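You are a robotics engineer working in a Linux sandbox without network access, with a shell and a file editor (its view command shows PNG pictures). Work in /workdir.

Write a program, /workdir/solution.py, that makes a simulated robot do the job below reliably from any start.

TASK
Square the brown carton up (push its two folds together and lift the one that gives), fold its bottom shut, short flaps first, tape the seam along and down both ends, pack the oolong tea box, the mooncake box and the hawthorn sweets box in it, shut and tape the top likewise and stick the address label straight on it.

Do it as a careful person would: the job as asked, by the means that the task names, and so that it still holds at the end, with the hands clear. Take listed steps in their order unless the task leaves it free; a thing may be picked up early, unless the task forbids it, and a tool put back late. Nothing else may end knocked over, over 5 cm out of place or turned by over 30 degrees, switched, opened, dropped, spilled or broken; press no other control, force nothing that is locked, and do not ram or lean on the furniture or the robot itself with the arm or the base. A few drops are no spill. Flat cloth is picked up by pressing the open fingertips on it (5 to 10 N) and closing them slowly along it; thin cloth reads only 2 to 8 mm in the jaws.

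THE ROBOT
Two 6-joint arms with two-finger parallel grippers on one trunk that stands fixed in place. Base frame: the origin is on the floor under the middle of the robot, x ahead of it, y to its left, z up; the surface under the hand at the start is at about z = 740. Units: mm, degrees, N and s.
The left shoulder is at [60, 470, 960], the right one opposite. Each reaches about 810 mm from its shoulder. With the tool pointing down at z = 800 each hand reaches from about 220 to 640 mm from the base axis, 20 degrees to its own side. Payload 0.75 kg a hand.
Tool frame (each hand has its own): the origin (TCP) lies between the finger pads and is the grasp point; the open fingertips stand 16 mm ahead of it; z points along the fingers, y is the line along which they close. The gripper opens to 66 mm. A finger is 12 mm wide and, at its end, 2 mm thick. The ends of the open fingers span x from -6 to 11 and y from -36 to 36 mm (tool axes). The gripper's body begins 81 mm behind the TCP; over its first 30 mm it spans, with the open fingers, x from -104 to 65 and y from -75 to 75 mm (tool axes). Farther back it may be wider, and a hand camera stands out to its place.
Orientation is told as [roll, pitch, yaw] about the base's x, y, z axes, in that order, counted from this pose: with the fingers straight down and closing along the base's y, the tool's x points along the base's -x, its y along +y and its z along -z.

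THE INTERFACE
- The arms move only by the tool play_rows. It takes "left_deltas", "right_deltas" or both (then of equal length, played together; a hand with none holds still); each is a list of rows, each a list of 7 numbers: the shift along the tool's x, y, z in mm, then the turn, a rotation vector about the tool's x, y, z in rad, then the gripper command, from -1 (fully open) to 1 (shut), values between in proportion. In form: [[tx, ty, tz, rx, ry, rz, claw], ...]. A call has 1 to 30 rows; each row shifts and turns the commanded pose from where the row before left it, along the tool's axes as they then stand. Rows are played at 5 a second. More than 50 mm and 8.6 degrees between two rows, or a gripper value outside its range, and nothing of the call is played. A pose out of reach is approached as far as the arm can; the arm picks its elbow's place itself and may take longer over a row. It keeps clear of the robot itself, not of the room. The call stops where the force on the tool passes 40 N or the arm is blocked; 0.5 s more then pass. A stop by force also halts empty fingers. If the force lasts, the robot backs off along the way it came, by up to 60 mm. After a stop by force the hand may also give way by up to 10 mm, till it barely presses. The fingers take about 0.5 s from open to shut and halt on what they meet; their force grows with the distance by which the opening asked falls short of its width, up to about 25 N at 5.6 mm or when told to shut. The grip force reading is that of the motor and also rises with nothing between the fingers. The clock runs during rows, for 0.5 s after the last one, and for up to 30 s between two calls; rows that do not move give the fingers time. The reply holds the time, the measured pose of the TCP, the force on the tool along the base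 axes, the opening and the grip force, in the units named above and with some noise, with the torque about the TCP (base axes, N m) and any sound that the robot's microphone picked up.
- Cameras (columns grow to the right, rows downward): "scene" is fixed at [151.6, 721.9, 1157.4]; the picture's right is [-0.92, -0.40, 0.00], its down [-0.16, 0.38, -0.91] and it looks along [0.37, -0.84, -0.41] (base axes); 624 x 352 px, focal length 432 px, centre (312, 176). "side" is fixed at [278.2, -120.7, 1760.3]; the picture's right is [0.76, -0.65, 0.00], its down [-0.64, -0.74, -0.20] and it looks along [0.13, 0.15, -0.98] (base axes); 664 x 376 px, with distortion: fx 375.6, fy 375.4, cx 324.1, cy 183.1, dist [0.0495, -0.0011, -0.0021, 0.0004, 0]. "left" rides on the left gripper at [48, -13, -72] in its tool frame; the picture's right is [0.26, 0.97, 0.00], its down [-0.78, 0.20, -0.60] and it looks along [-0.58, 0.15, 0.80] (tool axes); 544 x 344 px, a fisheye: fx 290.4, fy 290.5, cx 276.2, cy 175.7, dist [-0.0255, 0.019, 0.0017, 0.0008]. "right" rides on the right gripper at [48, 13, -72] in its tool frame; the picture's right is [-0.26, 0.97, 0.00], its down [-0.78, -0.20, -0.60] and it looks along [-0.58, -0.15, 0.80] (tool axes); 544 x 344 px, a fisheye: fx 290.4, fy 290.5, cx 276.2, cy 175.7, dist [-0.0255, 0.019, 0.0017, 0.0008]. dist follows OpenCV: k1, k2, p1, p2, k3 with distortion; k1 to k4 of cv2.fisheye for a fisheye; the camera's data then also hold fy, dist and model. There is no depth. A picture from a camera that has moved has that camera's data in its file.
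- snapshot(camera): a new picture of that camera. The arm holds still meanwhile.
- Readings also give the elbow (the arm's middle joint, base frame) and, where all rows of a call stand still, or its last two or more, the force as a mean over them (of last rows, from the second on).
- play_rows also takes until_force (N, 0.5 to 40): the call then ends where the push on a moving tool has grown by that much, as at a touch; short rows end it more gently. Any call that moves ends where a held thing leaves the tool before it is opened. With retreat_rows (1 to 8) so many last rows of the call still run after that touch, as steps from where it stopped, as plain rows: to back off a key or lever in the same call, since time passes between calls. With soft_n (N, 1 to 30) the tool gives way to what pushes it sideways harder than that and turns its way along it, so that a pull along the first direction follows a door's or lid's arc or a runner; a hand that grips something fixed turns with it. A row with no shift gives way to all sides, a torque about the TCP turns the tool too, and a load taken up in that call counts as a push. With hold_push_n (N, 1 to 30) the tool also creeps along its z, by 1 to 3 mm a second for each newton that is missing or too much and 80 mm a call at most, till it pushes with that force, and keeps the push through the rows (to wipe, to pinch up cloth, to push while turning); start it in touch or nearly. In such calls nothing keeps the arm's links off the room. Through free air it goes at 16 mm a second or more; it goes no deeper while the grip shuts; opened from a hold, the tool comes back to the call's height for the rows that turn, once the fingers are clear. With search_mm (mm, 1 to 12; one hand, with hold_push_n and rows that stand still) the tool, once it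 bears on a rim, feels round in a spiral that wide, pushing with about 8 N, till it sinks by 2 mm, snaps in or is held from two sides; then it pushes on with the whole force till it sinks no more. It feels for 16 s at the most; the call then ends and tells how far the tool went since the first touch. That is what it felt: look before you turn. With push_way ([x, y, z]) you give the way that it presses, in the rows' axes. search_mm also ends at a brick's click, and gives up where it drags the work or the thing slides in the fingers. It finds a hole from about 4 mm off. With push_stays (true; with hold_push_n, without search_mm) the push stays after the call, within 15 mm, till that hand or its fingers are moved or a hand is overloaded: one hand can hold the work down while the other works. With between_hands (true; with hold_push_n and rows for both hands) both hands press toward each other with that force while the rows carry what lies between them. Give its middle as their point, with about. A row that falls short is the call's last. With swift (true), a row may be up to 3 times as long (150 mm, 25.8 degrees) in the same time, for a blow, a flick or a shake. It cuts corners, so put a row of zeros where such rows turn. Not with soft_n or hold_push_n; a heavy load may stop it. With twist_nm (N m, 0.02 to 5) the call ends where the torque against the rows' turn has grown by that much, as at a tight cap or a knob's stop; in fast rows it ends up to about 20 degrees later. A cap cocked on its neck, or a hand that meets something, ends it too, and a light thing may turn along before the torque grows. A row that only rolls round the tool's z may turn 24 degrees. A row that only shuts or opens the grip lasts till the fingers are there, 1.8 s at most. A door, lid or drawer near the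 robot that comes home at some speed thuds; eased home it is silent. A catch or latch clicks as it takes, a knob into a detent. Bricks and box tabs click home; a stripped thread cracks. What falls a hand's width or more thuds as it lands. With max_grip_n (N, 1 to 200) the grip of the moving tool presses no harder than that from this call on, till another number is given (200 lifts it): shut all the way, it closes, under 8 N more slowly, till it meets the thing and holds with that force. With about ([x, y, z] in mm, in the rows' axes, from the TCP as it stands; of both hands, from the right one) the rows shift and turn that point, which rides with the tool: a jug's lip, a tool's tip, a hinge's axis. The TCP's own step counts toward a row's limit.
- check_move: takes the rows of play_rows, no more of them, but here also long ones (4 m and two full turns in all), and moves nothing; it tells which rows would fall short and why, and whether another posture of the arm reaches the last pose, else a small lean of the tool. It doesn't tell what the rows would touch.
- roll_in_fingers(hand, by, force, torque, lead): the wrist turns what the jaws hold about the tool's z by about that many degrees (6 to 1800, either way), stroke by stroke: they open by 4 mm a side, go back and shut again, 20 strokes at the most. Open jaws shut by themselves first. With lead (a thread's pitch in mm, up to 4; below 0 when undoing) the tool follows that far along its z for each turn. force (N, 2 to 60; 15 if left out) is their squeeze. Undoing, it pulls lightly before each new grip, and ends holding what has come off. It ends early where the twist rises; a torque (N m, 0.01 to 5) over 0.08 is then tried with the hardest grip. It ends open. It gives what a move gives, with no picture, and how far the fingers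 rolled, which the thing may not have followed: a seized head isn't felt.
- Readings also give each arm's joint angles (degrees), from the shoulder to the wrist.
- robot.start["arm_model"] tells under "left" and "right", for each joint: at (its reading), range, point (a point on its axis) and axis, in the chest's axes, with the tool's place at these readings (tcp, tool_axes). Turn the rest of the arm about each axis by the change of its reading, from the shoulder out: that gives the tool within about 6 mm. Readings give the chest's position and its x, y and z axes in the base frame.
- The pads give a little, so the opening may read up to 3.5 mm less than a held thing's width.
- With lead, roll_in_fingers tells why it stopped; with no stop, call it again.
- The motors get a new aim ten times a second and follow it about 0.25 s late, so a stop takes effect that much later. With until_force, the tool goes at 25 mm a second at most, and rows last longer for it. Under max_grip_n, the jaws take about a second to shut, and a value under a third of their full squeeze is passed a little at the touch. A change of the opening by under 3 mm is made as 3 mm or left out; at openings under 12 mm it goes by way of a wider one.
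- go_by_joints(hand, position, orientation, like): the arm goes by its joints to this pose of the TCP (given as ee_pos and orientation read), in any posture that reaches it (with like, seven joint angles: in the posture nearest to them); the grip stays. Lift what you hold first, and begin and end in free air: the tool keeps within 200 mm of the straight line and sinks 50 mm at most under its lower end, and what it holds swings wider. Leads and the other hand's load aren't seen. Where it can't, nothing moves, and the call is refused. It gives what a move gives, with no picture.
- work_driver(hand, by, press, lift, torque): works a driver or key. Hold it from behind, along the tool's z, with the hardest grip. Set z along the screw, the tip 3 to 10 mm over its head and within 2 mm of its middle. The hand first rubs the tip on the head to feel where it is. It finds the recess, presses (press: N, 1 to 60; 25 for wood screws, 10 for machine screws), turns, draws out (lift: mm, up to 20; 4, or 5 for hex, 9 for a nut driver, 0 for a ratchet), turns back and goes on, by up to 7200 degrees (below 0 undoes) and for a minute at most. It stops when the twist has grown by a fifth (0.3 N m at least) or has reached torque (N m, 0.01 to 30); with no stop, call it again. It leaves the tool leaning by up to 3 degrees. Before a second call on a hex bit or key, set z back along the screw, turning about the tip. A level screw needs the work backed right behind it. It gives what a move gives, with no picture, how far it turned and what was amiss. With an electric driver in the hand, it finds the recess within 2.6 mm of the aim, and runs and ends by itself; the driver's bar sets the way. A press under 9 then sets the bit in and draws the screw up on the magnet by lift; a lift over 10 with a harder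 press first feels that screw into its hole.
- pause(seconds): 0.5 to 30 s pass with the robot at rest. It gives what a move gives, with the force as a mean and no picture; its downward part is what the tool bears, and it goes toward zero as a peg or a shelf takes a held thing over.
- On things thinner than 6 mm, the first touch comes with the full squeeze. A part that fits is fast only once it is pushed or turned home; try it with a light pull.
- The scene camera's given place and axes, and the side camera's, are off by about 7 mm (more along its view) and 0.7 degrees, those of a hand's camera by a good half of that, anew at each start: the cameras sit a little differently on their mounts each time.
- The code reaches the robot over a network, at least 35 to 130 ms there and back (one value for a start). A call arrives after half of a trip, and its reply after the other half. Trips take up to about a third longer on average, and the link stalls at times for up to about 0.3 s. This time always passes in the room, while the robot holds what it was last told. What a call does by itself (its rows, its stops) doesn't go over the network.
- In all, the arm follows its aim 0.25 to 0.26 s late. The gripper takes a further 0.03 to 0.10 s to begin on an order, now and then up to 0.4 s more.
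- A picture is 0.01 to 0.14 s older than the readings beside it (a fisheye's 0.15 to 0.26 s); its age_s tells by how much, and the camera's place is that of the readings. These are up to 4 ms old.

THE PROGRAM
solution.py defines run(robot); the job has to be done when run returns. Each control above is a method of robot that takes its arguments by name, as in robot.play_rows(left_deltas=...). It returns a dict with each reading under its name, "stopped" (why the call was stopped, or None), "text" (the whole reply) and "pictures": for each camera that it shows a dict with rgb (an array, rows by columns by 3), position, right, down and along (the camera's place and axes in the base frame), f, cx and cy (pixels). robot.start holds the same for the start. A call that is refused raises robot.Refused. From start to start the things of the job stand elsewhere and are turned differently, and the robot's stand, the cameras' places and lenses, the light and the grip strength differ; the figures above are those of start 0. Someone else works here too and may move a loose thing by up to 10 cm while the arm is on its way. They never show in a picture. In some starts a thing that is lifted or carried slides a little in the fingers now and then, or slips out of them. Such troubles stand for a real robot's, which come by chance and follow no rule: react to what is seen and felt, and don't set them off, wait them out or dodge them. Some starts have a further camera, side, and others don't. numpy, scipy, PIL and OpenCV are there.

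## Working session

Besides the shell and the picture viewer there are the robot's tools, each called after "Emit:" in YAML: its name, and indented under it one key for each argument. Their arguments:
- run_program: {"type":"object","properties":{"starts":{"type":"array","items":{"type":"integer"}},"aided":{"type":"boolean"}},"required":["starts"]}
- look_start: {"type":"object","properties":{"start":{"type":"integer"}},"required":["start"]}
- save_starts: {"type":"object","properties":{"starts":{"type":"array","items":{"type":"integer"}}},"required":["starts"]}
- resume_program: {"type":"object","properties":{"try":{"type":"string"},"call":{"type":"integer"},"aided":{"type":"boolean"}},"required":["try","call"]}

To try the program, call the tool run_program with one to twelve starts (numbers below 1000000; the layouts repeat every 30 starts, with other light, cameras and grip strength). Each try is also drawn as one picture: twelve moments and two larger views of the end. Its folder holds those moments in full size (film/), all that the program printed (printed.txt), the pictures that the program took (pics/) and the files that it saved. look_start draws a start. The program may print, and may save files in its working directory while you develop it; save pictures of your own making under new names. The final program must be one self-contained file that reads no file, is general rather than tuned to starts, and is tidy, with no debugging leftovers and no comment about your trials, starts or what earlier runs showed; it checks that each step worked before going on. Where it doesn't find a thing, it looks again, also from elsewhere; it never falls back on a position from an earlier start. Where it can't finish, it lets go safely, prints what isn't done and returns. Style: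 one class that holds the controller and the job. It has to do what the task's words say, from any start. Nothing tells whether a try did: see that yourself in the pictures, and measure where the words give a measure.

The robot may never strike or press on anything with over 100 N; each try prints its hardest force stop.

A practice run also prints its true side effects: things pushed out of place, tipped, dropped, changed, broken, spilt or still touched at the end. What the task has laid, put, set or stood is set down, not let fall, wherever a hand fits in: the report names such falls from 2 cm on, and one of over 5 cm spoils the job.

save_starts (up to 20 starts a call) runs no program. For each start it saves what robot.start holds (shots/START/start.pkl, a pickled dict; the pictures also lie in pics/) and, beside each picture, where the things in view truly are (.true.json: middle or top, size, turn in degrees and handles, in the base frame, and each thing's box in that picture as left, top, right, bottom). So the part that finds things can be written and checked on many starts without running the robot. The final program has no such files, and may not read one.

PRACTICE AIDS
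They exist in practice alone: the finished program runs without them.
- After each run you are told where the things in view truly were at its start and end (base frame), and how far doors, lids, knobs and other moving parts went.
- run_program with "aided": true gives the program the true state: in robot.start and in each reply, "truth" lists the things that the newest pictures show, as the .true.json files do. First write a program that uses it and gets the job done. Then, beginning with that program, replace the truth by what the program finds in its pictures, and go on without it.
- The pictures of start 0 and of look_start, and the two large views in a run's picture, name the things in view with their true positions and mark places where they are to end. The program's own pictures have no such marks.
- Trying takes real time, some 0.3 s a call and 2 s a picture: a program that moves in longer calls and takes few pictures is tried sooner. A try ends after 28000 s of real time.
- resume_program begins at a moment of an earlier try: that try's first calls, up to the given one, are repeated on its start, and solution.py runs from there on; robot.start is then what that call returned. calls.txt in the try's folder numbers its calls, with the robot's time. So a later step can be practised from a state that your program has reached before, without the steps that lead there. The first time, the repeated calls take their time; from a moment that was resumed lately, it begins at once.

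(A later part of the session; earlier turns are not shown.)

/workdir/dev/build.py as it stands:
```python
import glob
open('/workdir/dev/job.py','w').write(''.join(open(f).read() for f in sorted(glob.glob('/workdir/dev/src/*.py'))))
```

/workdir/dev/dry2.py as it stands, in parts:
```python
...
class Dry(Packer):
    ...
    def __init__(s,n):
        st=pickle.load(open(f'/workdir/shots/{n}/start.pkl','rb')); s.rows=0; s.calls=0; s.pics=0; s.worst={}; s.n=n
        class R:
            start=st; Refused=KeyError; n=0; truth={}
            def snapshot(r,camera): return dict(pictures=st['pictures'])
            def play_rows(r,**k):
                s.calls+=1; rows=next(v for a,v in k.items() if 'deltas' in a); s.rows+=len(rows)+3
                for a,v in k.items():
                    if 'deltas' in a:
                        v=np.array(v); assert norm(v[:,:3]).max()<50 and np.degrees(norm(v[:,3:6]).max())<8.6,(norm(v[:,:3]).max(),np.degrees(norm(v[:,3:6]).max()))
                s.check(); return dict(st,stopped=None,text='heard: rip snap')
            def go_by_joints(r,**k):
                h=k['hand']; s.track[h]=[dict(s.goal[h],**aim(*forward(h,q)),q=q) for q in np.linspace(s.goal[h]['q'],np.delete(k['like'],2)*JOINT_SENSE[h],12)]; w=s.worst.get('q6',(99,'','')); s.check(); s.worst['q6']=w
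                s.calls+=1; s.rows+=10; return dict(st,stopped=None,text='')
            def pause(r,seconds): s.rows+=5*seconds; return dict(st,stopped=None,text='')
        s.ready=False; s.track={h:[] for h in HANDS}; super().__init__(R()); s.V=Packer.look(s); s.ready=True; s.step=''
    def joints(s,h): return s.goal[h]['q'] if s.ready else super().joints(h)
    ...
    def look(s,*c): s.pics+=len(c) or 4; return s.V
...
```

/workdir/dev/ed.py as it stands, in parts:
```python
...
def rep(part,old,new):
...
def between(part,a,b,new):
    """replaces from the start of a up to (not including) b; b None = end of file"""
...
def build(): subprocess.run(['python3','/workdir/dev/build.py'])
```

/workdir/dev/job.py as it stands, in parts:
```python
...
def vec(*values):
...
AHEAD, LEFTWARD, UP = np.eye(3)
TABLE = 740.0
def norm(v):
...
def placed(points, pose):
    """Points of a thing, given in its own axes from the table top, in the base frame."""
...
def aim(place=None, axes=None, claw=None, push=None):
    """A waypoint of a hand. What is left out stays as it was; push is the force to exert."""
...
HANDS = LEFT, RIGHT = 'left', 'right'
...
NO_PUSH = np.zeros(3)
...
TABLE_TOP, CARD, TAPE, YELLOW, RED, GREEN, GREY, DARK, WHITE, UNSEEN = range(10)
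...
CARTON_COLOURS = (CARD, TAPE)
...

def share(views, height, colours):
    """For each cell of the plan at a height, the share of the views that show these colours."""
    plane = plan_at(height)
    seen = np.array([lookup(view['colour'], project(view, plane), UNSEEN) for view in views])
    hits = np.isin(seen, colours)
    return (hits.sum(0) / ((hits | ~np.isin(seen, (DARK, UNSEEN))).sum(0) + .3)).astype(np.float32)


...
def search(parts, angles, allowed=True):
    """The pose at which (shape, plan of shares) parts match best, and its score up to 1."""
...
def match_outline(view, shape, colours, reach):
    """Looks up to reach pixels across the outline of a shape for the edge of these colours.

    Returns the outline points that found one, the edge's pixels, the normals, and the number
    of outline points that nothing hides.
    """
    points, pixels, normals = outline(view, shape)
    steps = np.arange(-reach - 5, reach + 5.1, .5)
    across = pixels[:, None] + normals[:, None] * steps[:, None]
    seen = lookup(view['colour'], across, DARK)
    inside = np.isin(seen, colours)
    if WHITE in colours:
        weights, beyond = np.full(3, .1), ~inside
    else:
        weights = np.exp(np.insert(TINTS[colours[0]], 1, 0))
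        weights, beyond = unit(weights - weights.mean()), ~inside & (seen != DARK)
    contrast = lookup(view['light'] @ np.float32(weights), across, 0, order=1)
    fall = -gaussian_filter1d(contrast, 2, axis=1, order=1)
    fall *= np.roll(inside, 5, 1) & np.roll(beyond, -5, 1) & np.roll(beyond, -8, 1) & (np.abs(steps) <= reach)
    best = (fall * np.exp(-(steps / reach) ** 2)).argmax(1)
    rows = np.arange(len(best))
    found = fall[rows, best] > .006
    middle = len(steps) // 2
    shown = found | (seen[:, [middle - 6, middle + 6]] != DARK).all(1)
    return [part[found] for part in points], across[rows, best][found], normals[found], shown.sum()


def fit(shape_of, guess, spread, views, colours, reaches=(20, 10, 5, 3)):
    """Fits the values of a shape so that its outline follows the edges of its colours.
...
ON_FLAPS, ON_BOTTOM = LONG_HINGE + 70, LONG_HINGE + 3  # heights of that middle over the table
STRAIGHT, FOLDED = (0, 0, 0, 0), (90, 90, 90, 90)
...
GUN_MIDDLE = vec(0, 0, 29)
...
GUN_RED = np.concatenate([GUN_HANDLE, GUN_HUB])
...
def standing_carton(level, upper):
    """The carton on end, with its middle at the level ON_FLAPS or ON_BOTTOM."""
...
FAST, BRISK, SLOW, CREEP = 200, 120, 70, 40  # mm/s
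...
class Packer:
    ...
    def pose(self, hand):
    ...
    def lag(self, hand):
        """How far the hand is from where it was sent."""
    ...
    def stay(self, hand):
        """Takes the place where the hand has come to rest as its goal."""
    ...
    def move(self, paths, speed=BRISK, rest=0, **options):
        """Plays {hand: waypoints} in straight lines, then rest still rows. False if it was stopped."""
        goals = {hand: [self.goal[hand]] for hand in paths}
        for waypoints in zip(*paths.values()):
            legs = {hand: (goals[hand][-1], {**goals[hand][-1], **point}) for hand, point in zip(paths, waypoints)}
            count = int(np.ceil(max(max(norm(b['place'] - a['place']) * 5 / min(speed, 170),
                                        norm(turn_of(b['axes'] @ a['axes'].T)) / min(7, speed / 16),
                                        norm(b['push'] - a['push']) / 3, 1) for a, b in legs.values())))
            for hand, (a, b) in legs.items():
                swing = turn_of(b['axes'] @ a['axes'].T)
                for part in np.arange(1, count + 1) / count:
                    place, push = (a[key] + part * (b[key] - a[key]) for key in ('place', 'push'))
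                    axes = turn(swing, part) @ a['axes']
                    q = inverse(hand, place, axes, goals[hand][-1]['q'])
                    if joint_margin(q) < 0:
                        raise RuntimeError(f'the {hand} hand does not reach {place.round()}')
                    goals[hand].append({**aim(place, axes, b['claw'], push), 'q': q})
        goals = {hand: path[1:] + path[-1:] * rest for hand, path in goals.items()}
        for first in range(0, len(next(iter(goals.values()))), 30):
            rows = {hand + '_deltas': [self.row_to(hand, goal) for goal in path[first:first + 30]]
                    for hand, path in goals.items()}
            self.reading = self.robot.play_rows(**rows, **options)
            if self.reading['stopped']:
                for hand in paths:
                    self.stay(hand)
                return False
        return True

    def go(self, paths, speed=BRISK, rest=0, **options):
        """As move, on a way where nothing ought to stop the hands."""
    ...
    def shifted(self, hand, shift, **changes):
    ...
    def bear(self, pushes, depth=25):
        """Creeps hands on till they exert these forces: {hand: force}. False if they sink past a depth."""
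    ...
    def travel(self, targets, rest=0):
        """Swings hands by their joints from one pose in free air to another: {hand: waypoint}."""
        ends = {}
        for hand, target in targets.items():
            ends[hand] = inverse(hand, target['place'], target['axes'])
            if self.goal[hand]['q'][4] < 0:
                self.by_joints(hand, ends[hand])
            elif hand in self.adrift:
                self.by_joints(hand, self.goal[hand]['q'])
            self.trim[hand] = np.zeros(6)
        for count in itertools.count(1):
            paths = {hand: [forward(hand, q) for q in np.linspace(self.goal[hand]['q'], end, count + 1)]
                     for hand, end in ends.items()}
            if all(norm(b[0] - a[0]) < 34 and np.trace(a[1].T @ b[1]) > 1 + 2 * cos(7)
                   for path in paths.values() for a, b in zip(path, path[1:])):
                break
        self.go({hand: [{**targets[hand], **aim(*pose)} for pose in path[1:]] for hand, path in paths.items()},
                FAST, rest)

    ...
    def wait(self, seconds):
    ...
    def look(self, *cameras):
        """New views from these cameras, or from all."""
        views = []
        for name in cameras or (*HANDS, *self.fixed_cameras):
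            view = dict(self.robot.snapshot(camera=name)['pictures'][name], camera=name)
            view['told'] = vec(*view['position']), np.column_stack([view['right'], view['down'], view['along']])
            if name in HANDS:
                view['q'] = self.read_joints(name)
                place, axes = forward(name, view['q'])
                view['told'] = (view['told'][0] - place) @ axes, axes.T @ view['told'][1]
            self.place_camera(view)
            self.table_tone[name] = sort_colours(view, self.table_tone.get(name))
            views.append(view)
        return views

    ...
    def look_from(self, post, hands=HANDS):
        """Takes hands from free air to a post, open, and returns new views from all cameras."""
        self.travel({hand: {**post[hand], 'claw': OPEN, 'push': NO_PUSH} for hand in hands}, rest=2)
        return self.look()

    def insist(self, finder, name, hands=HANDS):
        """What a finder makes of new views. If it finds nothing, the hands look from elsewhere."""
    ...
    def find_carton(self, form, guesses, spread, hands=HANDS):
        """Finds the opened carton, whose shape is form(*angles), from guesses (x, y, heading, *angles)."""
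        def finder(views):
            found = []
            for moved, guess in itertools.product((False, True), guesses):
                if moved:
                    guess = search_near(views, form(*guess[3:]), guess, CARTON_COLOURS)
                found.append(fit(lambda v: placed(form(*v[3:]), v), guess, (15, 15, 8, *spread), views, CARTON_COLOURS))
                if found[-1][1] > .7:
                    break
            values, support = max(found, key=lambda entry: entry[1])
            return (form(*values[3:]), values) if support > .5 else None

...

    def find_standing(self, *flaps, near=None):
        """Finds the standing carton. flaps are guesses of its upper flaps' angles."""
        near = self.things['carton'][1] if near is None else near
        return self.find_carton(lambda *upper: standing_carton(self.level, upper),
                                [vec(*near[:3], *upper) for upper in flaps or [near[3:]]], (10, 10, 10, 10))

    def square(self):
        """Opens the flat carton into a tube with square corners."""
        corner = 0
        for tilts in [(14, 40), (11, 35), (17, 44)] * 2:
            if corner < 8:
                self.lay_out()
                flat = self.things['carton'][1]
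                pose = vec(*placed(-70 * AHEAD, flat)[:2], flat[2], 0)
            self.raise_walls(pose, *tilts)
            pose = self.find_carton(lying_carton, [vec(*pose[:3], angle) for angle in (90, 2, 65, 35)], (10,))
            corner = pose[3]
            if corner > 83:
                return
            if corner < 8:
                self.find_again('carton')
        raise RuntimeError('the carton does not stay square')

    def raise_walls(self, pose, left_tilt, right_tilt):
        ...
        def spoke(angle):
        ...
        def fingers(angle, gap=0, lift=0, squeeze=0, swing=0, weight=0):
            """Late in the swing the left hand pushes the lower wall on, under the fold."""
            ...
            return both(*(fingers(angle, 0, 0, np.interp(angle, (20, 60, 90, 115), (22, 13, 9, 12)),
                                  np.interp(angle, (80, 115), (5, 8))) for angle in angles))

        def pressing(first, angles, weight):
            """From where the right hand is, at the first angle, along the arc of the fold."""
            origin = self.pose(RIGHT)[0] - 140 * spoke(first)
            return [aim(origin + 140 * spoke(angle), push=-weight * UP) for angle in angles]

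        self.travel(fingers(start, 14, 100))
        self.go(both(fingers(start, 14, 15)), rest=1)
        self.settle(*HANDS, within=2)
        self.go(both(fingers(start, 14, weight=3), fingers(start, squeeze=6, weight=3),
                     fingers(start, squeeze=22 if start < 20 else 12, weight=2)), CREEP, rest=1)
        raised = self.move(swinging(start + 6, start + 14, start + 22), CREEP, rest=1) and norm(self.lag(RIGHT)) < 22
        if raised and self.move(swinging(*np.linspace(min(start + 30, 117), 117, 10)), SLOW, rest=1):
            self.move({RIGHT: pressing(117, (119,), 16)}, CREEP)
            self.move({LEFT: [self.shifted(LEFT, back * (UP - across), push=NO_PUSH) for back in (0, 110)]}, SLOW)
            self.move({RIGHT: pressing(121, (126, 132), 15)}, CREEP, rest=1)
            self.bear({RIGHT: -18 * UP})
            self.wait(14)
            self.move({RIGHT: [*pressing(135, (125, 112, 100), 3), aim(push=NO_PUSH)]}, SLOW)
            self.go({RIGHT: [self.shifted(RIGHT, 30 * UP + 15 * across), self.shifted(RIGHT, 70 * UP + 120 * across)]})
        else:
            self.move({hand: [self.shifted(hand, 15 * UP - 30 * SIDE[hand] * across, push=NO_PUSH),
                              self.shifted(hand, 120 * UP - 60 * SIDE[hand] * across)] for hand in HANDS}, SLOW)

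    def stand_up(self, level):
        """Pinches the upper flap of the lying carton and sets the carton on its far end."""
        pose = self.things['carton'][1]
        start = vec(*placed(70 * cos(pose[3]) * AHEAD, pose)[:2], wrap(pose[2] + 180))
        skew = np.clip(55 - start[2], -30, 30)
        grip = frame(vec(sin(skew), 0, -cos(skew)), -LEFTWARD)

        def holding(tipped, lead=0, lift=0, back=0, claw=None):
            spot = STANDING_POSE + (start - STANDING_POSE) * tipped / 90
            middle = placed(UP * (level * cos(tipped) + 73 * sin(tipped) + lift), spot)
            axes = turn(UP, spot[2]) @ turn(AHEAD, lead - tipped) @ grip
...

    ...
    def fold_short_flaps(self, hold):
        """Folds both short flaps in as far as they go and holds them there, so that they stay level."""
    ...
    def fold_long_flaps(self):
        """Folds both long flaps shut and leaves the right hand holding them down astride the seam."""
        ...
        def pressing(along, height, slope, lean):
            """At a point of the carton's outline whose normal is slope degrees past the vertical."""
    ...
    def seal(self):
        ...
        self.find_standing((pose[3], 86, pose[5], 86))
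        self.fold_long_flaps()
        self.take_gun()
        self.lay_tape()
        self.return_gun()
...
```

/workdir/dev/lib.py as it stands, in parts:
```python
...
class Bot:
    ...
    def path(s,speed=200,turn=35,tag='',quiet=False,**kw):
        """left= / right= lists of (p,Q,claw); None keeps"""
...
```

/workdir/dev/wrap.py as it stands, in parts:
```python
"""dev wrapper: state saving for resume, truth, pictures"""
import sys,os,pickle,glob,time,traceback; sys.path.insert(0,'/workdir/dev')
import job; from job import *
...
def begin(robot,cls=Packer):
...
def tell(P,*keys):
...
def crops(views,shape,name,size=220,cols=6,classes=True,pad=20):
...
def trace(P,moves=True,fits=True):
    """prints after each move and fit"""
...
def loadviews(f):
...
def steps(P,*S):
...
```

View /workdir/runs/052_start7/film.png

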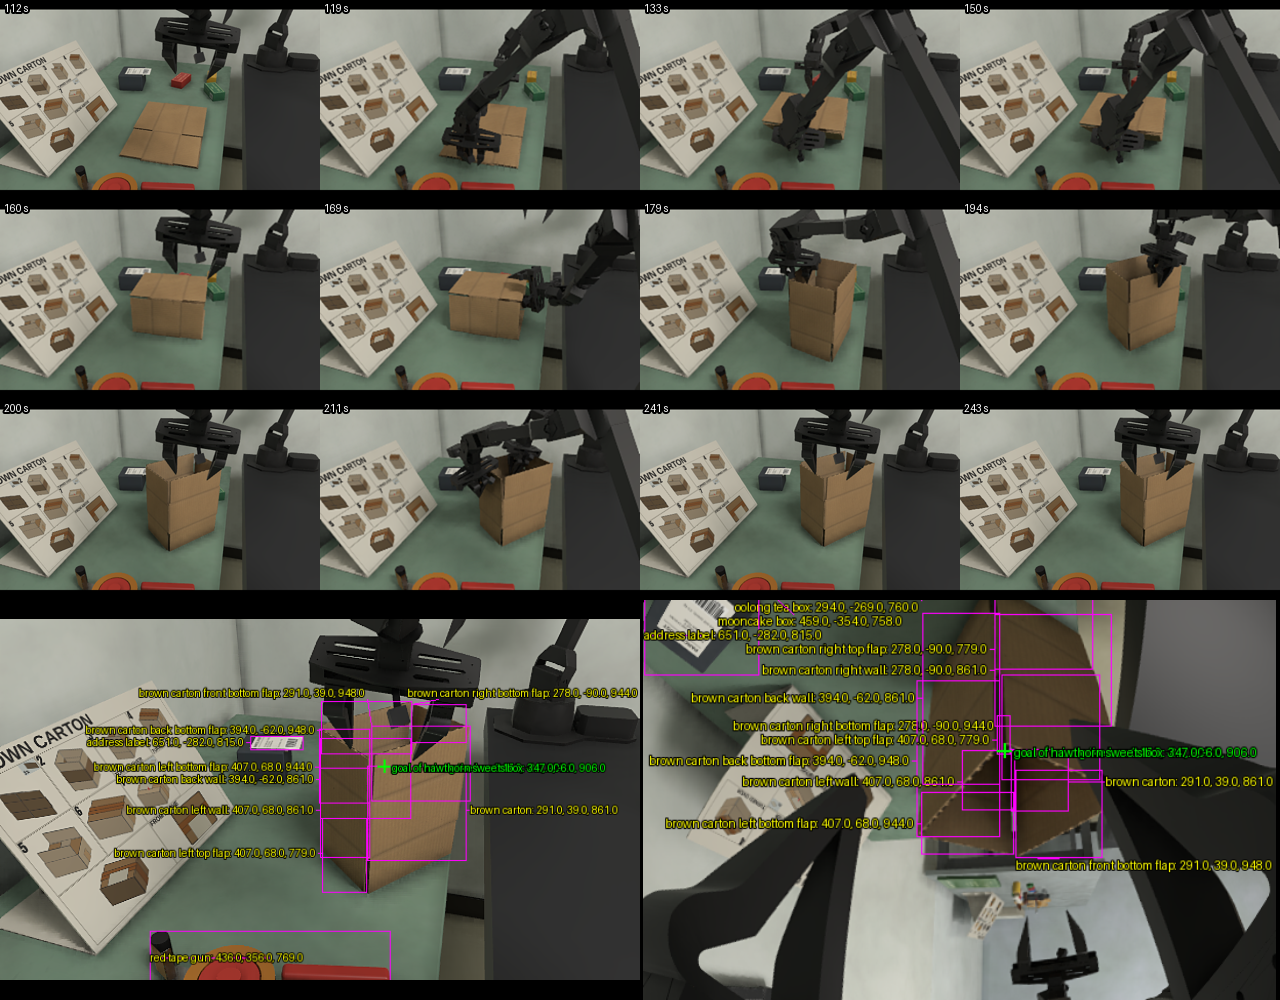

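```bash
cd /workdir; cat > /tmp/e.py <<'E'
import sys; sys.path.insert(0,'/workdir/dev')
from ed import *
between('50','        def pressing(first','        self.travel(fingers(start, 14, 100))','''        def pressing(angles, weight):
            """From where the right hand is, past the square, along the arc of the fold."""
            place = self.pose(RIGHT)[0]
            first = 90 + np.degrees(np.arccos(np.clip((place[2] - TABLE - 22) / 140, .7, .95)))
            return [aim(place + 140 * (spoke(angle) - spoke(first)), push=-weight * UP) for angle in angles]

''')
between('50','            self.move({RIGHT: pressing(117','        else:\n            self.move({hand: [self.shifted(hand, 15','''            self.move({RIGHT: [aim(self.pose(RIGHT)[0], push=-12 * UP)]}, CREEP)
            self.move({LEFT: [self.shifted(LEFT, rise * UP - back * across, push=NO_PUSH)
                              for rise, back in ((0, 0), (5, 30), (110, 125))]}, SLOW)
            self.move({RIGHT: pressing((134,), 12)}, CREEP, rest=1)
            self.bear({RIGHT: -14 * UP})
            self.wait(18)
            self.move({RIGHT: [*pressing((125, 112, 100), 4), aim(push=NO_PUSH)]}, CREEP)
            self.go({RIGHT: [self.shifted(RIGHT, 30 * UP + 15 * across), self.shifted(RIGHT, 70 * UP + 120 * across)]})
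''')
rep('50','np.clip(55 - start[2], -30, 30)','np.clip(55 - start[2], -18, 18)')
rep('50','''                found.append(fit(lambda v: placed(form(*v[3:]), v), guess, (15, 15, 8, *spread), views, CARTON_COLOURS))
                if found[-1][1] > .7:
                    break
''','''                found.append(fit(lambda v: placed(form(*v[3:]), v), guess, (15, 15, 8, *spread), views, CARTON_COLOURS))
                if found[-1][1] > .85 or len(found) >= len(guesses) and max(entry[1] for entry in found) > .68:
                    break
''')
rep('30','''                for hand in paths:
                    self.stay(hand)
                return False
''','''                self.adrift.update(HANDS)
                for hand in HANDS:
                    if hand in paths or hand + ' hand' in self.reading['stopped']:
                        self.stay(hand)
                return False
''')
rep('30','elif hand in self.adrift:','elif hand in self.adrift or norm(self.lag(hand)) > 15:')
build()
E
python3 /tmp/e.py; python3 dev/dry3.py 7 | head -2
cat >> dev/wrap.py <<'E'
_ang=ang
def ang(P):
    T=P.robot.truth; c=T.get('brown carton')
    if c: print('      T %d %d %d y%d t%d'%(*c['centre'],c['yaw'],c.get('tilt',0)),' '.join(''.join(w[0] if w!='back' else 'k' for w in n.split()[2:] if w!='flap')+'=%d'%t['now'] for n,t in sorted(T.items()) if 'now' in t and abs(t['now'])>2 and not n.endswith(('back wall','right wall'))))
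E
cat > solution.py <<'E'
import sys; sys.path.insert(0,'/workdir/dev')
from wrap import *
def run(robot):
    P=begin(robot); trace(P,('drag','raise_walls','stand_up','fold_short_flaps','fold_long_flaps')); P.lay_out=lambda:0
    steps(P,('square',P.square),('stand',lambda:P.stand_up(ON_FLAPS)),('place',P.place_carton),('short',lambda:P.fold_short_flaps(20)),('look',lambda:P.find_standing((0,86,0,86),(0,0,0,86),(0,86,0,0),STRAIGHT)),('long',P.fold_long_flaps))
E
```

```text
7 square t=47 calls 12 pics 4 arms 118 joint 23 q6 34 room 8 <square.raise_walls ('l', 46, array([393., 322., 806.]))>
7 stand t=67 calls 21 pics 8 arms 200 joint 22 q6 29 room 18
```

Emit:
resume_program:
  try: "048_start7"
  call: 99
  aided: true

```text
start 7: the program ran to its end; ended at 265 s after 69 calls; force stops 0; side effects: parcel back bottom is still touched; parcel front bottom is still touched; picture: runs/053_start7/film.png
truly, at the start (base frame, mm): brown carton middle [420.0, 109.0, 742.0], turned -88.0 degrees; oolong tea box middle [336.0, -268.0, 760.0], turned 60.0 degrees; brown carton inside top [375.0, 107.0, 813.0], turned -88.0 degrees; mooncake box middle [459.0, -354.0, 758.0], turned 76.0 degrees; hawthorn sweets box middle [320.0, -436.0, 756.0], turned -87.0 degrees; address label middle [651.0, -282.0, 815.0], turned -79.0 degrees; brown carton left bottom flap middle [336.0, 135.0, 748.0], turned to 0.0 degrees (shut 90.0, open 0.0); brown carton front bottom flap middle [334.0, 105.0, 742.0], turned to 0.0 degrees (shut 90.0, open 0.0); brown carton left wall middle [419.0, 139.0, 748.0], turned to 2.0 degrees (shut 90.0, open 0.0); brown carton back bottom flap middle [339.0, -35.0, 751.0], turned to 0.0 degrees (shut 90.0, open 0.0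); brown carton back wall middle [426.0, -31.0, 751.0], turned to 178.0 degrees (shut 90.0, open 0.0); brown carton right bottom flap middle [345.0, -65.0, 744.0], turned to -0.0 degrees (shut 90.0, open 0.0); brown carton left top flap middle [501.0, 142.0, 748.0], turned to 0.0 degrees (shut 90.0, open 0.0); brown carton front top flap middle [506.0, 112.0, 742.0], turned to 0.0 degrees (shut 90.0, open 0.0); brown carton right wall middle [427.0, -62.0, 744.0], turned to 2.0 degrees (shut 90.0, open 0.0); brown carton back top flap middle [512.0, -28.0, 751.0], turned to 0.0 degrees (shut 90.0, open 0.0)
truly, at the end (base frame, mm): brown carton middle [308.0, 68.0, 861.0], turned -129.0 degrees; oolong tea box middle [294.0, -269.0, 760.0], turned 119.0 degrees; brown carton inside top [363.0, 23.0, 906.0], turned -129.0 degrees; mooncake box middle [459.0, -354.0, 758.0], turned 76.0 degrees; hawthorn sweets box middle [320.0, -436.0, 756.0], turned -87.0 degrees; address label middle [651.0, -282.0, 815.0], turned -79.0 degrees; brown carton left bottom flap middle [404.0, 74.0, 908.0], turned to 90.2 degrees (shut 90.0, open 0.0); brown carton back bottom flap middle [390.0, -2.0, 912.0], turned to 89.3 degrees (shut 90.0, open 0.0); brown carton front bottom flap middle [335.0, 46.0, 912.0], turned to 90.3 degrees (shut 90.0, open 0.0); brown carton left wall middle [427.0, 101.0, 861.0], turned to 88.7 degrees (shut 90.0, open 0.0); brown carton back wall middle [417.0, -25.0, 861.0], turned to 91.3 degrees (shut 90.0, open 0.0); brown carton right bottom flap middle [321.0, -30.0, 908.0], turned to 90.2 degrees (shut 90.0, open 0.0); brown carton left top flap middle [427.0, 101.0, 779.0], turned to -0.0 degrees (shut 90.0, open 0.0); brown carton right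 wall middle [298.0, -57.0, 861.0], turned to 88.7 degrees (shut 90.0, open 0.0); brown carton back top flap middle [419.0, -26.0, 775.0], turned to -2.9 degrees (shut 90.0, open 0.0); brown carton front top flap middle [311.0, 66.0, 775.0], turned to 6.1 degrees (shut 90.0, open 0.0)
truly, parts that move: brown carton left bottom flap turns from 90 (shut) to 0 (open) degrees: 0 at the start, 0 to 142.6 on the way, 90.2 at the end; brown carton front bottom flap turns from 90 (shut) to 0 (open) degrees: 0 at the start, -0.1 to 90.4 on the way, 90.3 at the end; brown carton left wall turns from 90 (shut) to 0 (open) degrees: 2 at the start, 2 to 135 on the way, 88.7 at the end; brown carton back bottom flap turns from 90 (shut) to 0 (open) degrees: 0 at the start, -6.5 to 90.3 on the way, 89.3 at the end; brown carton back wall turns from 90 (shut) to 0 (open) degrees: 178 at the start, 45 to 178 on the way, 91.3 at the end; brown carton right bottom flap turns from 90 (shut) to 0 (open) degrees: -0 at the start, -0 to 143 on the way, 90.2 at the end; brown carton left top flap turns from 90 (shut) to 0 (open) degrees: 0 at the start, 0 to 0 on the way, -0 at the end; brown carton front top flap turns from 90 (shut) to 0 (open) degrees: 0 at the start, -1.3 to 6.5 on the way, 6.1 at the end
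00 t90 lw=90
  #128 stand_up:1156 l 448 85 1020 lag -0 -1 -5 F 0 -1 -3 w 36.5
      T 298 87 861 y-100 t90 lw=90
    fit find_carton [368.7  73.6  80.1  -0.9  -0.3  -0.2   0.1] 0.94
== call 134 t=190 stand
      T 298 87 861 y-100 t90 lw=90
    fit find_carton [374.9  14.6  50.2  -0.7  -0.4  -0.8  -0.2] 0.91
== call 147 t=207 place
      T 320 62 861 y-129 t90 lw=89
  #148 fold_short_f:1203 l 482 118 1054 lag 1 2 2 F -6 4 -4 w 0.0 || r 294 -108 1052 lag 0 0 -0 F -1 -4 -1 w 0.6
      T 320 62 861 y-129 t90 lw=89
  #149 fold_short_f:1204 l 472 107 963 lag 0 2 -7 F 6 -4 1 w 0.0 || r 306 -95 971 lag 2 2 1 F 1 1 2 w 0.6
      T 320 62 861 y-129 t90 lw=89
  #150 fold_short_f:1205 l 435 58 887 lag 2 1 1 F -1 -6 13 w 0.0 || r 342 -52 884 lag -1 -2 -3 F -1 -2 4 w 0.0
      T 319 60 861 y-130 t90 lb=142 lw=89 rb=142
  #151 fold_short_f:1207 l 435 58 887 lag 1 -1 2 F -7 -9 13 w 0.0 || r 342 -52 883 lag 0 -1 -1 F 7 11 12 w 0.0
      T 319 60 861 y-130 t90 lb=142 lw=89 rb=143
  #153 fold_short_f:1209 l 423 48 1011 lag -1 1 -9 F 0 1 -3 w 0.0 || r 352 -39 1016 lag 0 -0 -4 F 0 -1 -4 w 0.6
      T 319 61 861 y-129 t90 lb=86 lw=89 rb=86
== call 154 t=242 short
      T 319 61 861 y-129 t90 lb=86 lw=89 rb=86
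    fit find_carton [373.1  12.8  50.1  -1.6  84.5   0.1  88.1] 0.92
== call 160 t=249 look
      T 319 61 861 y-129 t90 lb=86 lw=89 rb=86
  #161 fold_long_fl:1223 l 287 167 1043 lag -1 -1 -0 F 2 -3 2 w 0.0 || r 538 -49 1046 lag 3 -0 5 F -9 -5 -3 w 21.4
      T 319 61 861 y-129 t90 lb=86 lw=89 rb=86
  #162 fold_long_fl:1224 l 325 137 973 lag -2 1 -2 F -2 2 -1 w 0.0 || r 497 -15 969 lag 2 0 -5 F 9 5 1 w 1.0
      T 319 61 861 y-129 t90 lb=86 lw=89 rb=86
  #163 fold_long_fl:1225 l 389 84 929 lag -3 2 -3 F -6 5 14 w 0.0 || r 436 33 931 lag 7 -7 -1 F 3 -4 11 w 0.6
      T 316 63 861 y-129 t90 kb=90 kt=4 fb=90 lb=90 lw=88 rb=90
  #164 fold_long_fl:1228 l 391 83 929 lag -1 2 0 F -1 0 15 w 0.0 || r 431 37 931 lag 3 -2 -0 F 3 -1 11 w 0.6
      T 311 67 861 y-129 t90 kb=90 fb=90 ft=3 lb=90 lw=88 rb=90
  #165 fold_long_fl:1231 r 412 43 932 lag 7 -1 2 F 7 3 4 w 50.9
      T 311 66 861 y-129 t90 kb=87 fb=90 ft=3 lb=90 lw=88 rb=90
  #166 fold_long_fl:1232 r 411 42 931 lag 6 -2 1 F 10 7 11 w 50.6
      T 311 66 861 y-129 t90 kb=89 fb=90 ft=3 lb=90 lw=88 rb=90
  #167 fold_long_fl:1233 l 346 122 1025 lag 0 2 -4 F 1 -0 -2 w 0.0
      T 308 69 861 y-129 t90 kb=89 kt=-3 fb=90 ft=6 lb=90 lw=88 rb=90
== call 168 t=264 long
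      T 308 68 861 y-129 t90 kb=89 kt=-3 fb=90 ft=6 lb=90 lw=88 rb=90
```

```bash
cd /workdir; cat > dev/p.sh <<'E'
#!/bin/bash
# compact print of the last run: p.sh [first [last]]
f=$(ls -d /workdir/runs/* | tail -1)/printed.txt; [ -n "$RUN" ] && f=$(ls -d /workdir/runs/$RUN*)/printed.txt
python3 - "$f" "${1:-0}" "${2:-9999}" <<'P'
import sys,re
L=open(sys.argv[1]).read().replace('\n      T ','  T ').split('\n'); n=0; last=''
for l in L:
    m=re.search(r'(?:#|== call )(\d+)',l)
    if m: n=int(m.group(1))
    if '  T ' in l:
        a,t=l.split('  T ',1); l=a if t==last else l; last=t
    if int(sys.argv[2])<=n<=int(sys.argv[3]): print(re.sub(r'  +',' ',l.replace('-0 ','0 '))[:220])
P
E
chmod +x dev/p.sh; dev/p.sh 104 150
```

```text
 #104 raise_walls:1118 l 413 211 756 lag -3 -5 -1 F -2 25 6 w 20.2 || r 430 -145 758 lag 1 3 1 F -3 -24 6 w 19.2 T 420 107 742 y-88 t0 
 #105 raise_walls:1120 l 413 212 756 lag -3 -5 -2 F 1 20 1 w 20.5 || r 426 -134 809 lag -2 4 0 F -1 -23 4 w 18.9 T 420 107 742 y-88 t0 lw=23
 #106 raise_walls:1121 l 412 121 757 lag -7 -4 -5 F -4 3 0 w 20.2 || r 419 -41 866 lag -6 -1 -13 F -5 -5 4 w 18.9 T 422 -25 749 y-88 t4 lw=135
 #107 raise_walls:1122 r 419 -40 865 lag 0 0 -1 F 2 1 15 w 18.9 T 422 -25 748 y-88 t3 lw=135
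 #108 raise_walls:1123 l 414 250 867 lag -1 0 -4 F 5 -2 -2 w 20.2 T 421 -31 742 y-88 t0 lw=134
 #109 raise_walls:1125 r 415 -49 853 lag -2 -4 -9 F 3 3 2 w 19.2 T 421 -31 742 y-88 t0 lw=135
 #110 raise_walls:1126 r 416 -49 851 lag 0 -4 -2 F 0 -1 18 w 18.2 T 421 -29 742 y-88 t0 lw=135
 #111 raise_walls:1126 r 417 -49 851 lag 0 -4 0 F 0 -3 21 w 18.2
 #113 raise_walls:1128 r 420 -126 884 lag 0 -1 -5 F 6 4 -2 w 19.2 T 424 -20 742 y-87 t0 lw=93
 #114 raise_walls:1129 r 424 -244 958 lag -1 1 -1 F 5 2 0 w 19.2 T 424 -20 742 y-87 t0 lw=92
 fit find_carton [420.4 56.9 -88.9 83.6] 0.31
 fit find_carton [418. 105.7 -88.2 6.2] 0.39
 fit find_carton [421.2 23.8 -88.6 97.2] 0.33
 fit find_carton [420.3 86.5 -89.4 36.5] 0.32
 fit find_carton [422.9 -22.6 -87.9 92.2] 0.91
== call 120 t=168 square
 #121 stand_up:1148 l 262 7 974 lag -2 2 -1 F -1 4 1 w 65.9
 #122 stand_up:1149 l 306 -8 887 lag 0 2 -2 F 0 4 2 w 65.9
 #123 stand_up:1150 l 349 -22 886 lag 1 0 0 F -1 4 2 w 65.9
 #124 stand_up:1152 l 350 -23 888 lag 2 0 1 F 0 4 2 w 2.6 T 422 -21 743 y-87 t1 kb=-6 lw=91
 #125 stand_up:1153 l 441 60 966 lag 0 2 0 F -7 5 -4 w 2.6 T 302 87 889 y-99 t88 lw=90
 #126 stand_up:1154 l 440 58 935 lag 0 0 0 F 2 -1 0 w 2.6 T 298 87 863 y-100 t90 lw=90
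 #127 stand_up:1155 l 440 58 933 lag -1 1 -2 F -3 2 0 w 36.5 T 298 87 861 y-100 t90 lw=90
 #128 stand_up:1156 l 448 85 1020 lag 0 -1 -5 F 0 -1 -3 w 36.5
 fit find_carton [368.7 73.6 80.1 -0.9 -0.3 -0.2 0.1] 0.94
== call 134 t=190 stand
 fit find_carton [374.9 14.6 50.2 -0.7 -0.4 -0.8 -0.2] 0.91
== call 147 t=207 place T 320 62 861 y-129 t90 lw=89
 #148 fold_short_f:1203 l 482 118 1054 lag 1 2 2 F -6 4 -4 w 0.0 || r 294 -108 1052 lag 0 0 0 F -1 -4 -1 w 0.6
 #149 fold_short_f:1204 l 472 107 963 lag 0 2 -7 F 6 -4 1 w 0.0 || r 306 -95 971 lag 2 2 1 F 1 1 2 w 0.6
 #150 fold_short_f:1205 l 435 58 887 lag 2 1 1 F -1 -6 13 w 0.0 || r 342 -52 884 lag -1 -2 -3 F -1 -2 4 w 0.0 T 319 60 861 y-130 t90 lb=142 lw=89 rb=142
```

```bash
cd /workdir; cat > /tmp/e.py <<'E'
import sys; sys.path.insert(0,'/workdir/dev')
from ed import *
rep('50',"pose = self.find_carton(lying_carton, [vec(*pose[:3], angle) for angle in (90, 2, 65, 35)], (10,))",
"""pushed = vec(*placed(130 * AHEAD, pose)[:2], pose[2], 90)
            pose = self.find_carton(lying_carton, [pushed, *(vec(*pose[:3], angle) for angle in (2, 25, 50))], (10,))""")
rep('50','def find_standing(self, *flaps, near=None):','def find_standing(self, *flaps, near=None, hands=HANDS):')
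rep('50','(10, 10, 10, 10))','(10, 10, 10, 10), hands)')
rep('60','''        self.fold_long_flaps()
''','''        self.fold_long_flaps()
        self.find_standing(FOLDED, hands=(LEFT,))
''')
build()
E
python3 /tmp/e.py
cat > solution.py <<'E'
import sys; sys.path.insert(0,'/workdir/dev')
from wrap import *
def run(robot):
    P=begin(robot); trace(P,('take_gun','lay_tape','return_gun','release')); P.extra=lambda:(ang(P),tell(P,'gun'))
    steps(P,('look',lambda:P.find_standing(FOLDED,hands=(LEFT,))),('gun',P.take_gun),('tape',P.lay_tape),('return',P.return_gun),('look',lambda:P.find_standing(FOLDED)))
E
```

```text
(no output)
```

Emit:
resume_program:
  try: "053_start7"
  call: 168
  aided: true

```text
start 7: the program ran to its end; ended at 289 s after 31 calls; force stops 0; side effects: parcel back bottom is still touched; parcel front bottom is still touched; picture: runs/054_start7/film.png
truly, at the start (base frame, mm): brown carton middle [420.0, 109.0, 742.0], turned -88.0 degrees; oolong tea box middle [336.0, -268.0, 760.0], turned 60.0 degrees; brown carton inside top [375.0, 107.0, 813.0], turned -88.0 degrees; mooncake box middle [459.0, -354.0, 758.0], turned 76.0 degrees; hawthorn sweets box middle [320.0, -436.0, 756.0], turned -87.0 degrees; address label middle [651.0, -282.0, 815.0], turned -79.0 degrees; brown carton left bottom flap middle [336.0, 135.0, 748.0], turned to 0.0 degrees (shut 90.0, open 0.0); brown carton front bottom flap middle [334.0, 105.0, 742.0], turned to 0.0 degrees (shut 90.0, open 0.0); brown carton left wall middle [419.0, 139.0, 748.0], turned to 2.0 degrees (shut 90.0, open 0.0); brown carton back bottom flap middle [339.0, -35.0, 751.0], turned to 0.0 degrees (shut 90.0, open 0.0); brown carton back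 wall middle [426.0, -31.0, 751.0], turned to 178.0 degrees (shut 90.0, open 0.0); brown carton right bottom flap middle [345.0, -65.0, 744.0], turned to -0.0 degrees (shut 90.0, open 0.0); brown carton left top flap middle [501.0, 142.0, 748.0], turned to 0.0 degrees (shut 90.0, open 0.0); brown carton front top flap middle [506.0, 112.0, 742.0], turned to 0.0 degrees (shut 90.0, open 0.0); brown carton right wall middle [427.0, -62.0, 744.0], turned to 2.0 degrees (shut 90.0, open 0.0); brown carton back top flap middle [512.0, -28.0, 751.0], turned to 0.0 degrees (shut 90.0, open 0.0)
truly, at the end (base frame, mm): brown carton middle [307.0, 67.0, 861.0], turned -129.0 degrees; oolong tea box middle [294.0, -269.0, 760.0], turned 119.0 degrees; brown carton inside top [362.0, 22.0, 906.0], turned -129.0 degrees; mooncake box middle [459.0, -354.0, 758.0], turned 76.0 degrees; hawthorn sweets box middle [320.0, -436.0, 756.0], turned -87.0 degrees; address label middle [651.0, -282.0, 815.0], turned -79.0 degrees; brown carton left bottom flap middle [403.0, 73.0, 908.0], turned to 90.1 degrees (shut 90.0, open 0.0); brown carton back bottom flap middle [389.0, -3.0, 912.0], turned to 89.5 degrees (shut 90.0, open 0.0); brown carton front bottom flap middle [334.0, 45.0, 912.0], turned to 90.3 degrees (shut 90.0, open 0.0); brown carton left wall middle [426.0, 100.0, 861.0], turned to 88.7 degrees (shut 90.0, open 0.0); brown carton back wall middle [416.0, -26.0, 861.0], turned to 91.3 degrees (shut 90.0, open 0.0); brown carton right bottom flap middle [320.0, -31.0, 908.0], turned to 90.1 degrees (shut 90.0, open 0.0); brown carton left top flap middle [426.0, 100.0, 779.0], turned to -0.0 degrees (shut 90.0, open 0.0); brown carton right wall middle [297.0,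 -58.0, 861.0], turned to 88.7 degrees (shut 90.0, open 0.0); brown carton front top flap middle [310.0, 65.0, 775.0], turned to 5.9 degrees (shut 90.0, open 0.0); brown carton right top flap middle [297.0, -58.0, 779.0], turned to 0.0 degrees (shut 90.0, open 0.0)
truly, parts that move: brown carton left bottom flap turns from 90 (shut) to 0 (open) degrees: 0 at the start, 0 to 142.6 on the way, 90.1 at the end; brown carton front bottom flap turns from 90 (shut) to 0 (open) degrees: 0 at the start, -0.1 to 90.4 on the way, 90.3 at the end; brown carton left wall turns from 90 (shut) to 0 (open) degrees: 2 at the start, 2 to 135 on the way, 88.7 at the end; brown carton back bottom flap turns from 90 (shut) to 0 (open) degrees: 0 at the start, -6.5 to 90.3 on the way, 89.5 at the end; brown carton back wall turns from 90 (shut) to 0 (open) degrees: 178 at the start, 45 to 178 on the way, 91.3 at the end; brown carton right bottom flap turns from 90 (shut) to 0 (open) degrees: -0 at the start, -0 to 143 on the way, 90.1 at the end; brown carton left top flap turns from 90 (shut) to 0 (open) degrees: 0 at the start, 0 to 0 on the way, -0 at the end; brown carton front top flap turns from 90 (shut) to 0 (open) degrees: 0 at the start, -1.3 to 6.5 on the way, 5.9 at the end
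    fit find_carton [365.4  14.8  47.5 101.   81.9  95.9 107. ] 0.58
    fit find_carton [361.7  19.5  51.   93.9  86.2  95.3  94.3] 0.65
== call 174 t=269 look
      T 308 68 861 y-129 t90 kb=89 kt=-2 fb=90 ft=6 lb=90 lw=88 rb=90
    fit find_gun [436.5 355.3  12.6] 0.50
    fit find_gun [ 466.1 -341.6  210.5] 0.21
    fit find_gun [435.7 362.2  11.7] 0.36
    fit find_gun [436.6 355.4  13. ] 0.38
    fit find_gun [436.8 356.8  12.6] 0.45
FAIL gun RuntimeError('the gun is not to be seen') [1301, 895, 736]
```

```bash
cd /workdir; ls runs/054_start7/ runs/054_start7/pics | head -40 | tr '\n' ' '; python3 - <<'E'
import sys; sys.path.insert(0,'dev')
from wrap import *
V=sum([loadviews(f) for f in sorted(glob.glob('runs/054_start7/views*.pkl'))[1:4]],[])
print([v['camera'] for v in V])
crops(V,placed(GUN_RED+GUN_MIDDLE,(436.5,355.5,12.6)),'v/m.png',size=240,cols=6)
E
```

```text
runs/054_start7/: calls.txt film film.png pics printed.txt solution.py views173.pkl views179.pkl views184.pkl views189.pkl views194.pkl views199.pkl  runs/054_start7/pics: 203_left.json 203_left.png 204_right.json 204_right.png 205_scene.json 205_scene.png 206_side.json 206_side.png 209_left.json 209_left.png 210_right.json 210_right.png 211_scene.json 211_scene.png 212_side.json 212_side.png 214_left.json 214_left.png 215_right.json 215_right.png 216_scene.json 216_scene.png 217_side.json 217_side.png 219_left.json ['left', 'right', 'scene', 'side', 'left', 'right', 'scene', 'side', 'left', 'right', 'scene', 'side']
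```

View /workdir/v/m.png

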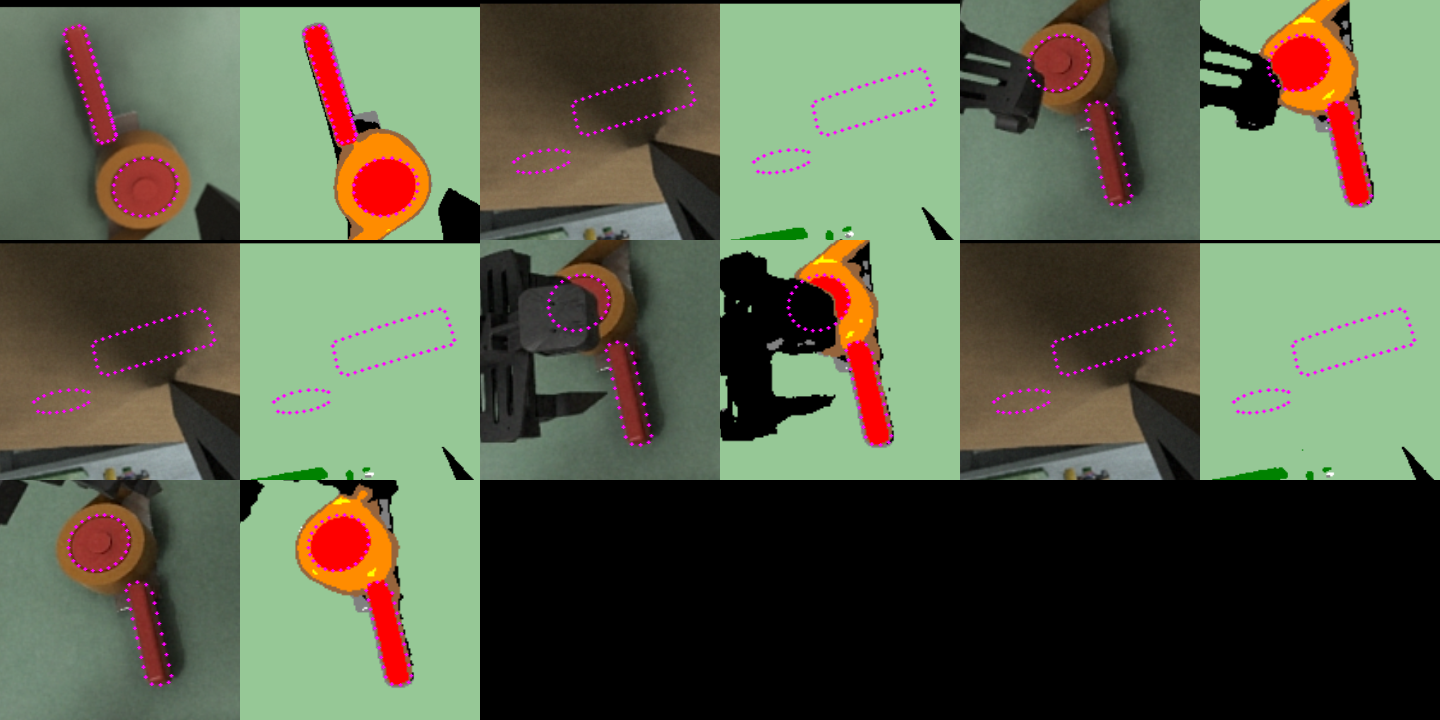

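```bash
cd /workdir; cat > /tmp/e.py <<'E'
import sys; sys.path.insert(0,'/workdir/dev')
from ed import *
rep('30','''        """Takes hands from free air to a post, open, and returns new views from all cameras."""''','''        """Takes hands from free air to a post, open, and returns views from them and the fixed cameras."""''')
rep('30','''        return self.look()

    def insist''','''        return self.look(*hands, *self.fixed_cameras)

    def insist''')
rep('30','''        """New views from these cameras, or from all."""
        views = []
        for name in cameras or (*HANDS, *self.fixed_cameras):''','''        """New views from these cameras."""
        views = []
        for name in cameras:''')
rep('10','''def share(views''','''def screens(colours):
    """The colours of what may hide a thing of these colours: the robot, and the carton."""
    return (DARK, UNSEEN) if CARD in colours else (DARK, UNSEEN, CARD)


def share(views''')
rep('10','~np.isin(seen, (DARK, UNSEEN))','~np.isin(seen, screens(colours))')
rep('10','(seen[:, [middle - 6, middle + 6]] != DARK).all(1)','~np.isin(seen[:, [middle - 6, middle + 6]], screens(colours)).any(1)')
rep('50','''        return self.find_carton(lambda *upper: standing_carton(self.level, upper),
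                                [vec(*near[:3], *upper) for upper in flaps or [near[3:]]], (10, 10, 10, 10), hands)''',
'''        return self.find_carton(lambda *upper: standing_carton(self.level, upper),
                                [vec(*near[:3], *upper) for upper in flaps or [near[3:]]],
                                np.full(4, .1 if flaps == (FOLDED,) else 10), hands)''')
build()
E
python3 /tmp/e.py; sed -i 's/s.V=Packer.look(s)/s.V=Packer.look(s,*HANDS,*s.fixed_cameras)/' dev/dry2.py
```

```text
(no output)
```

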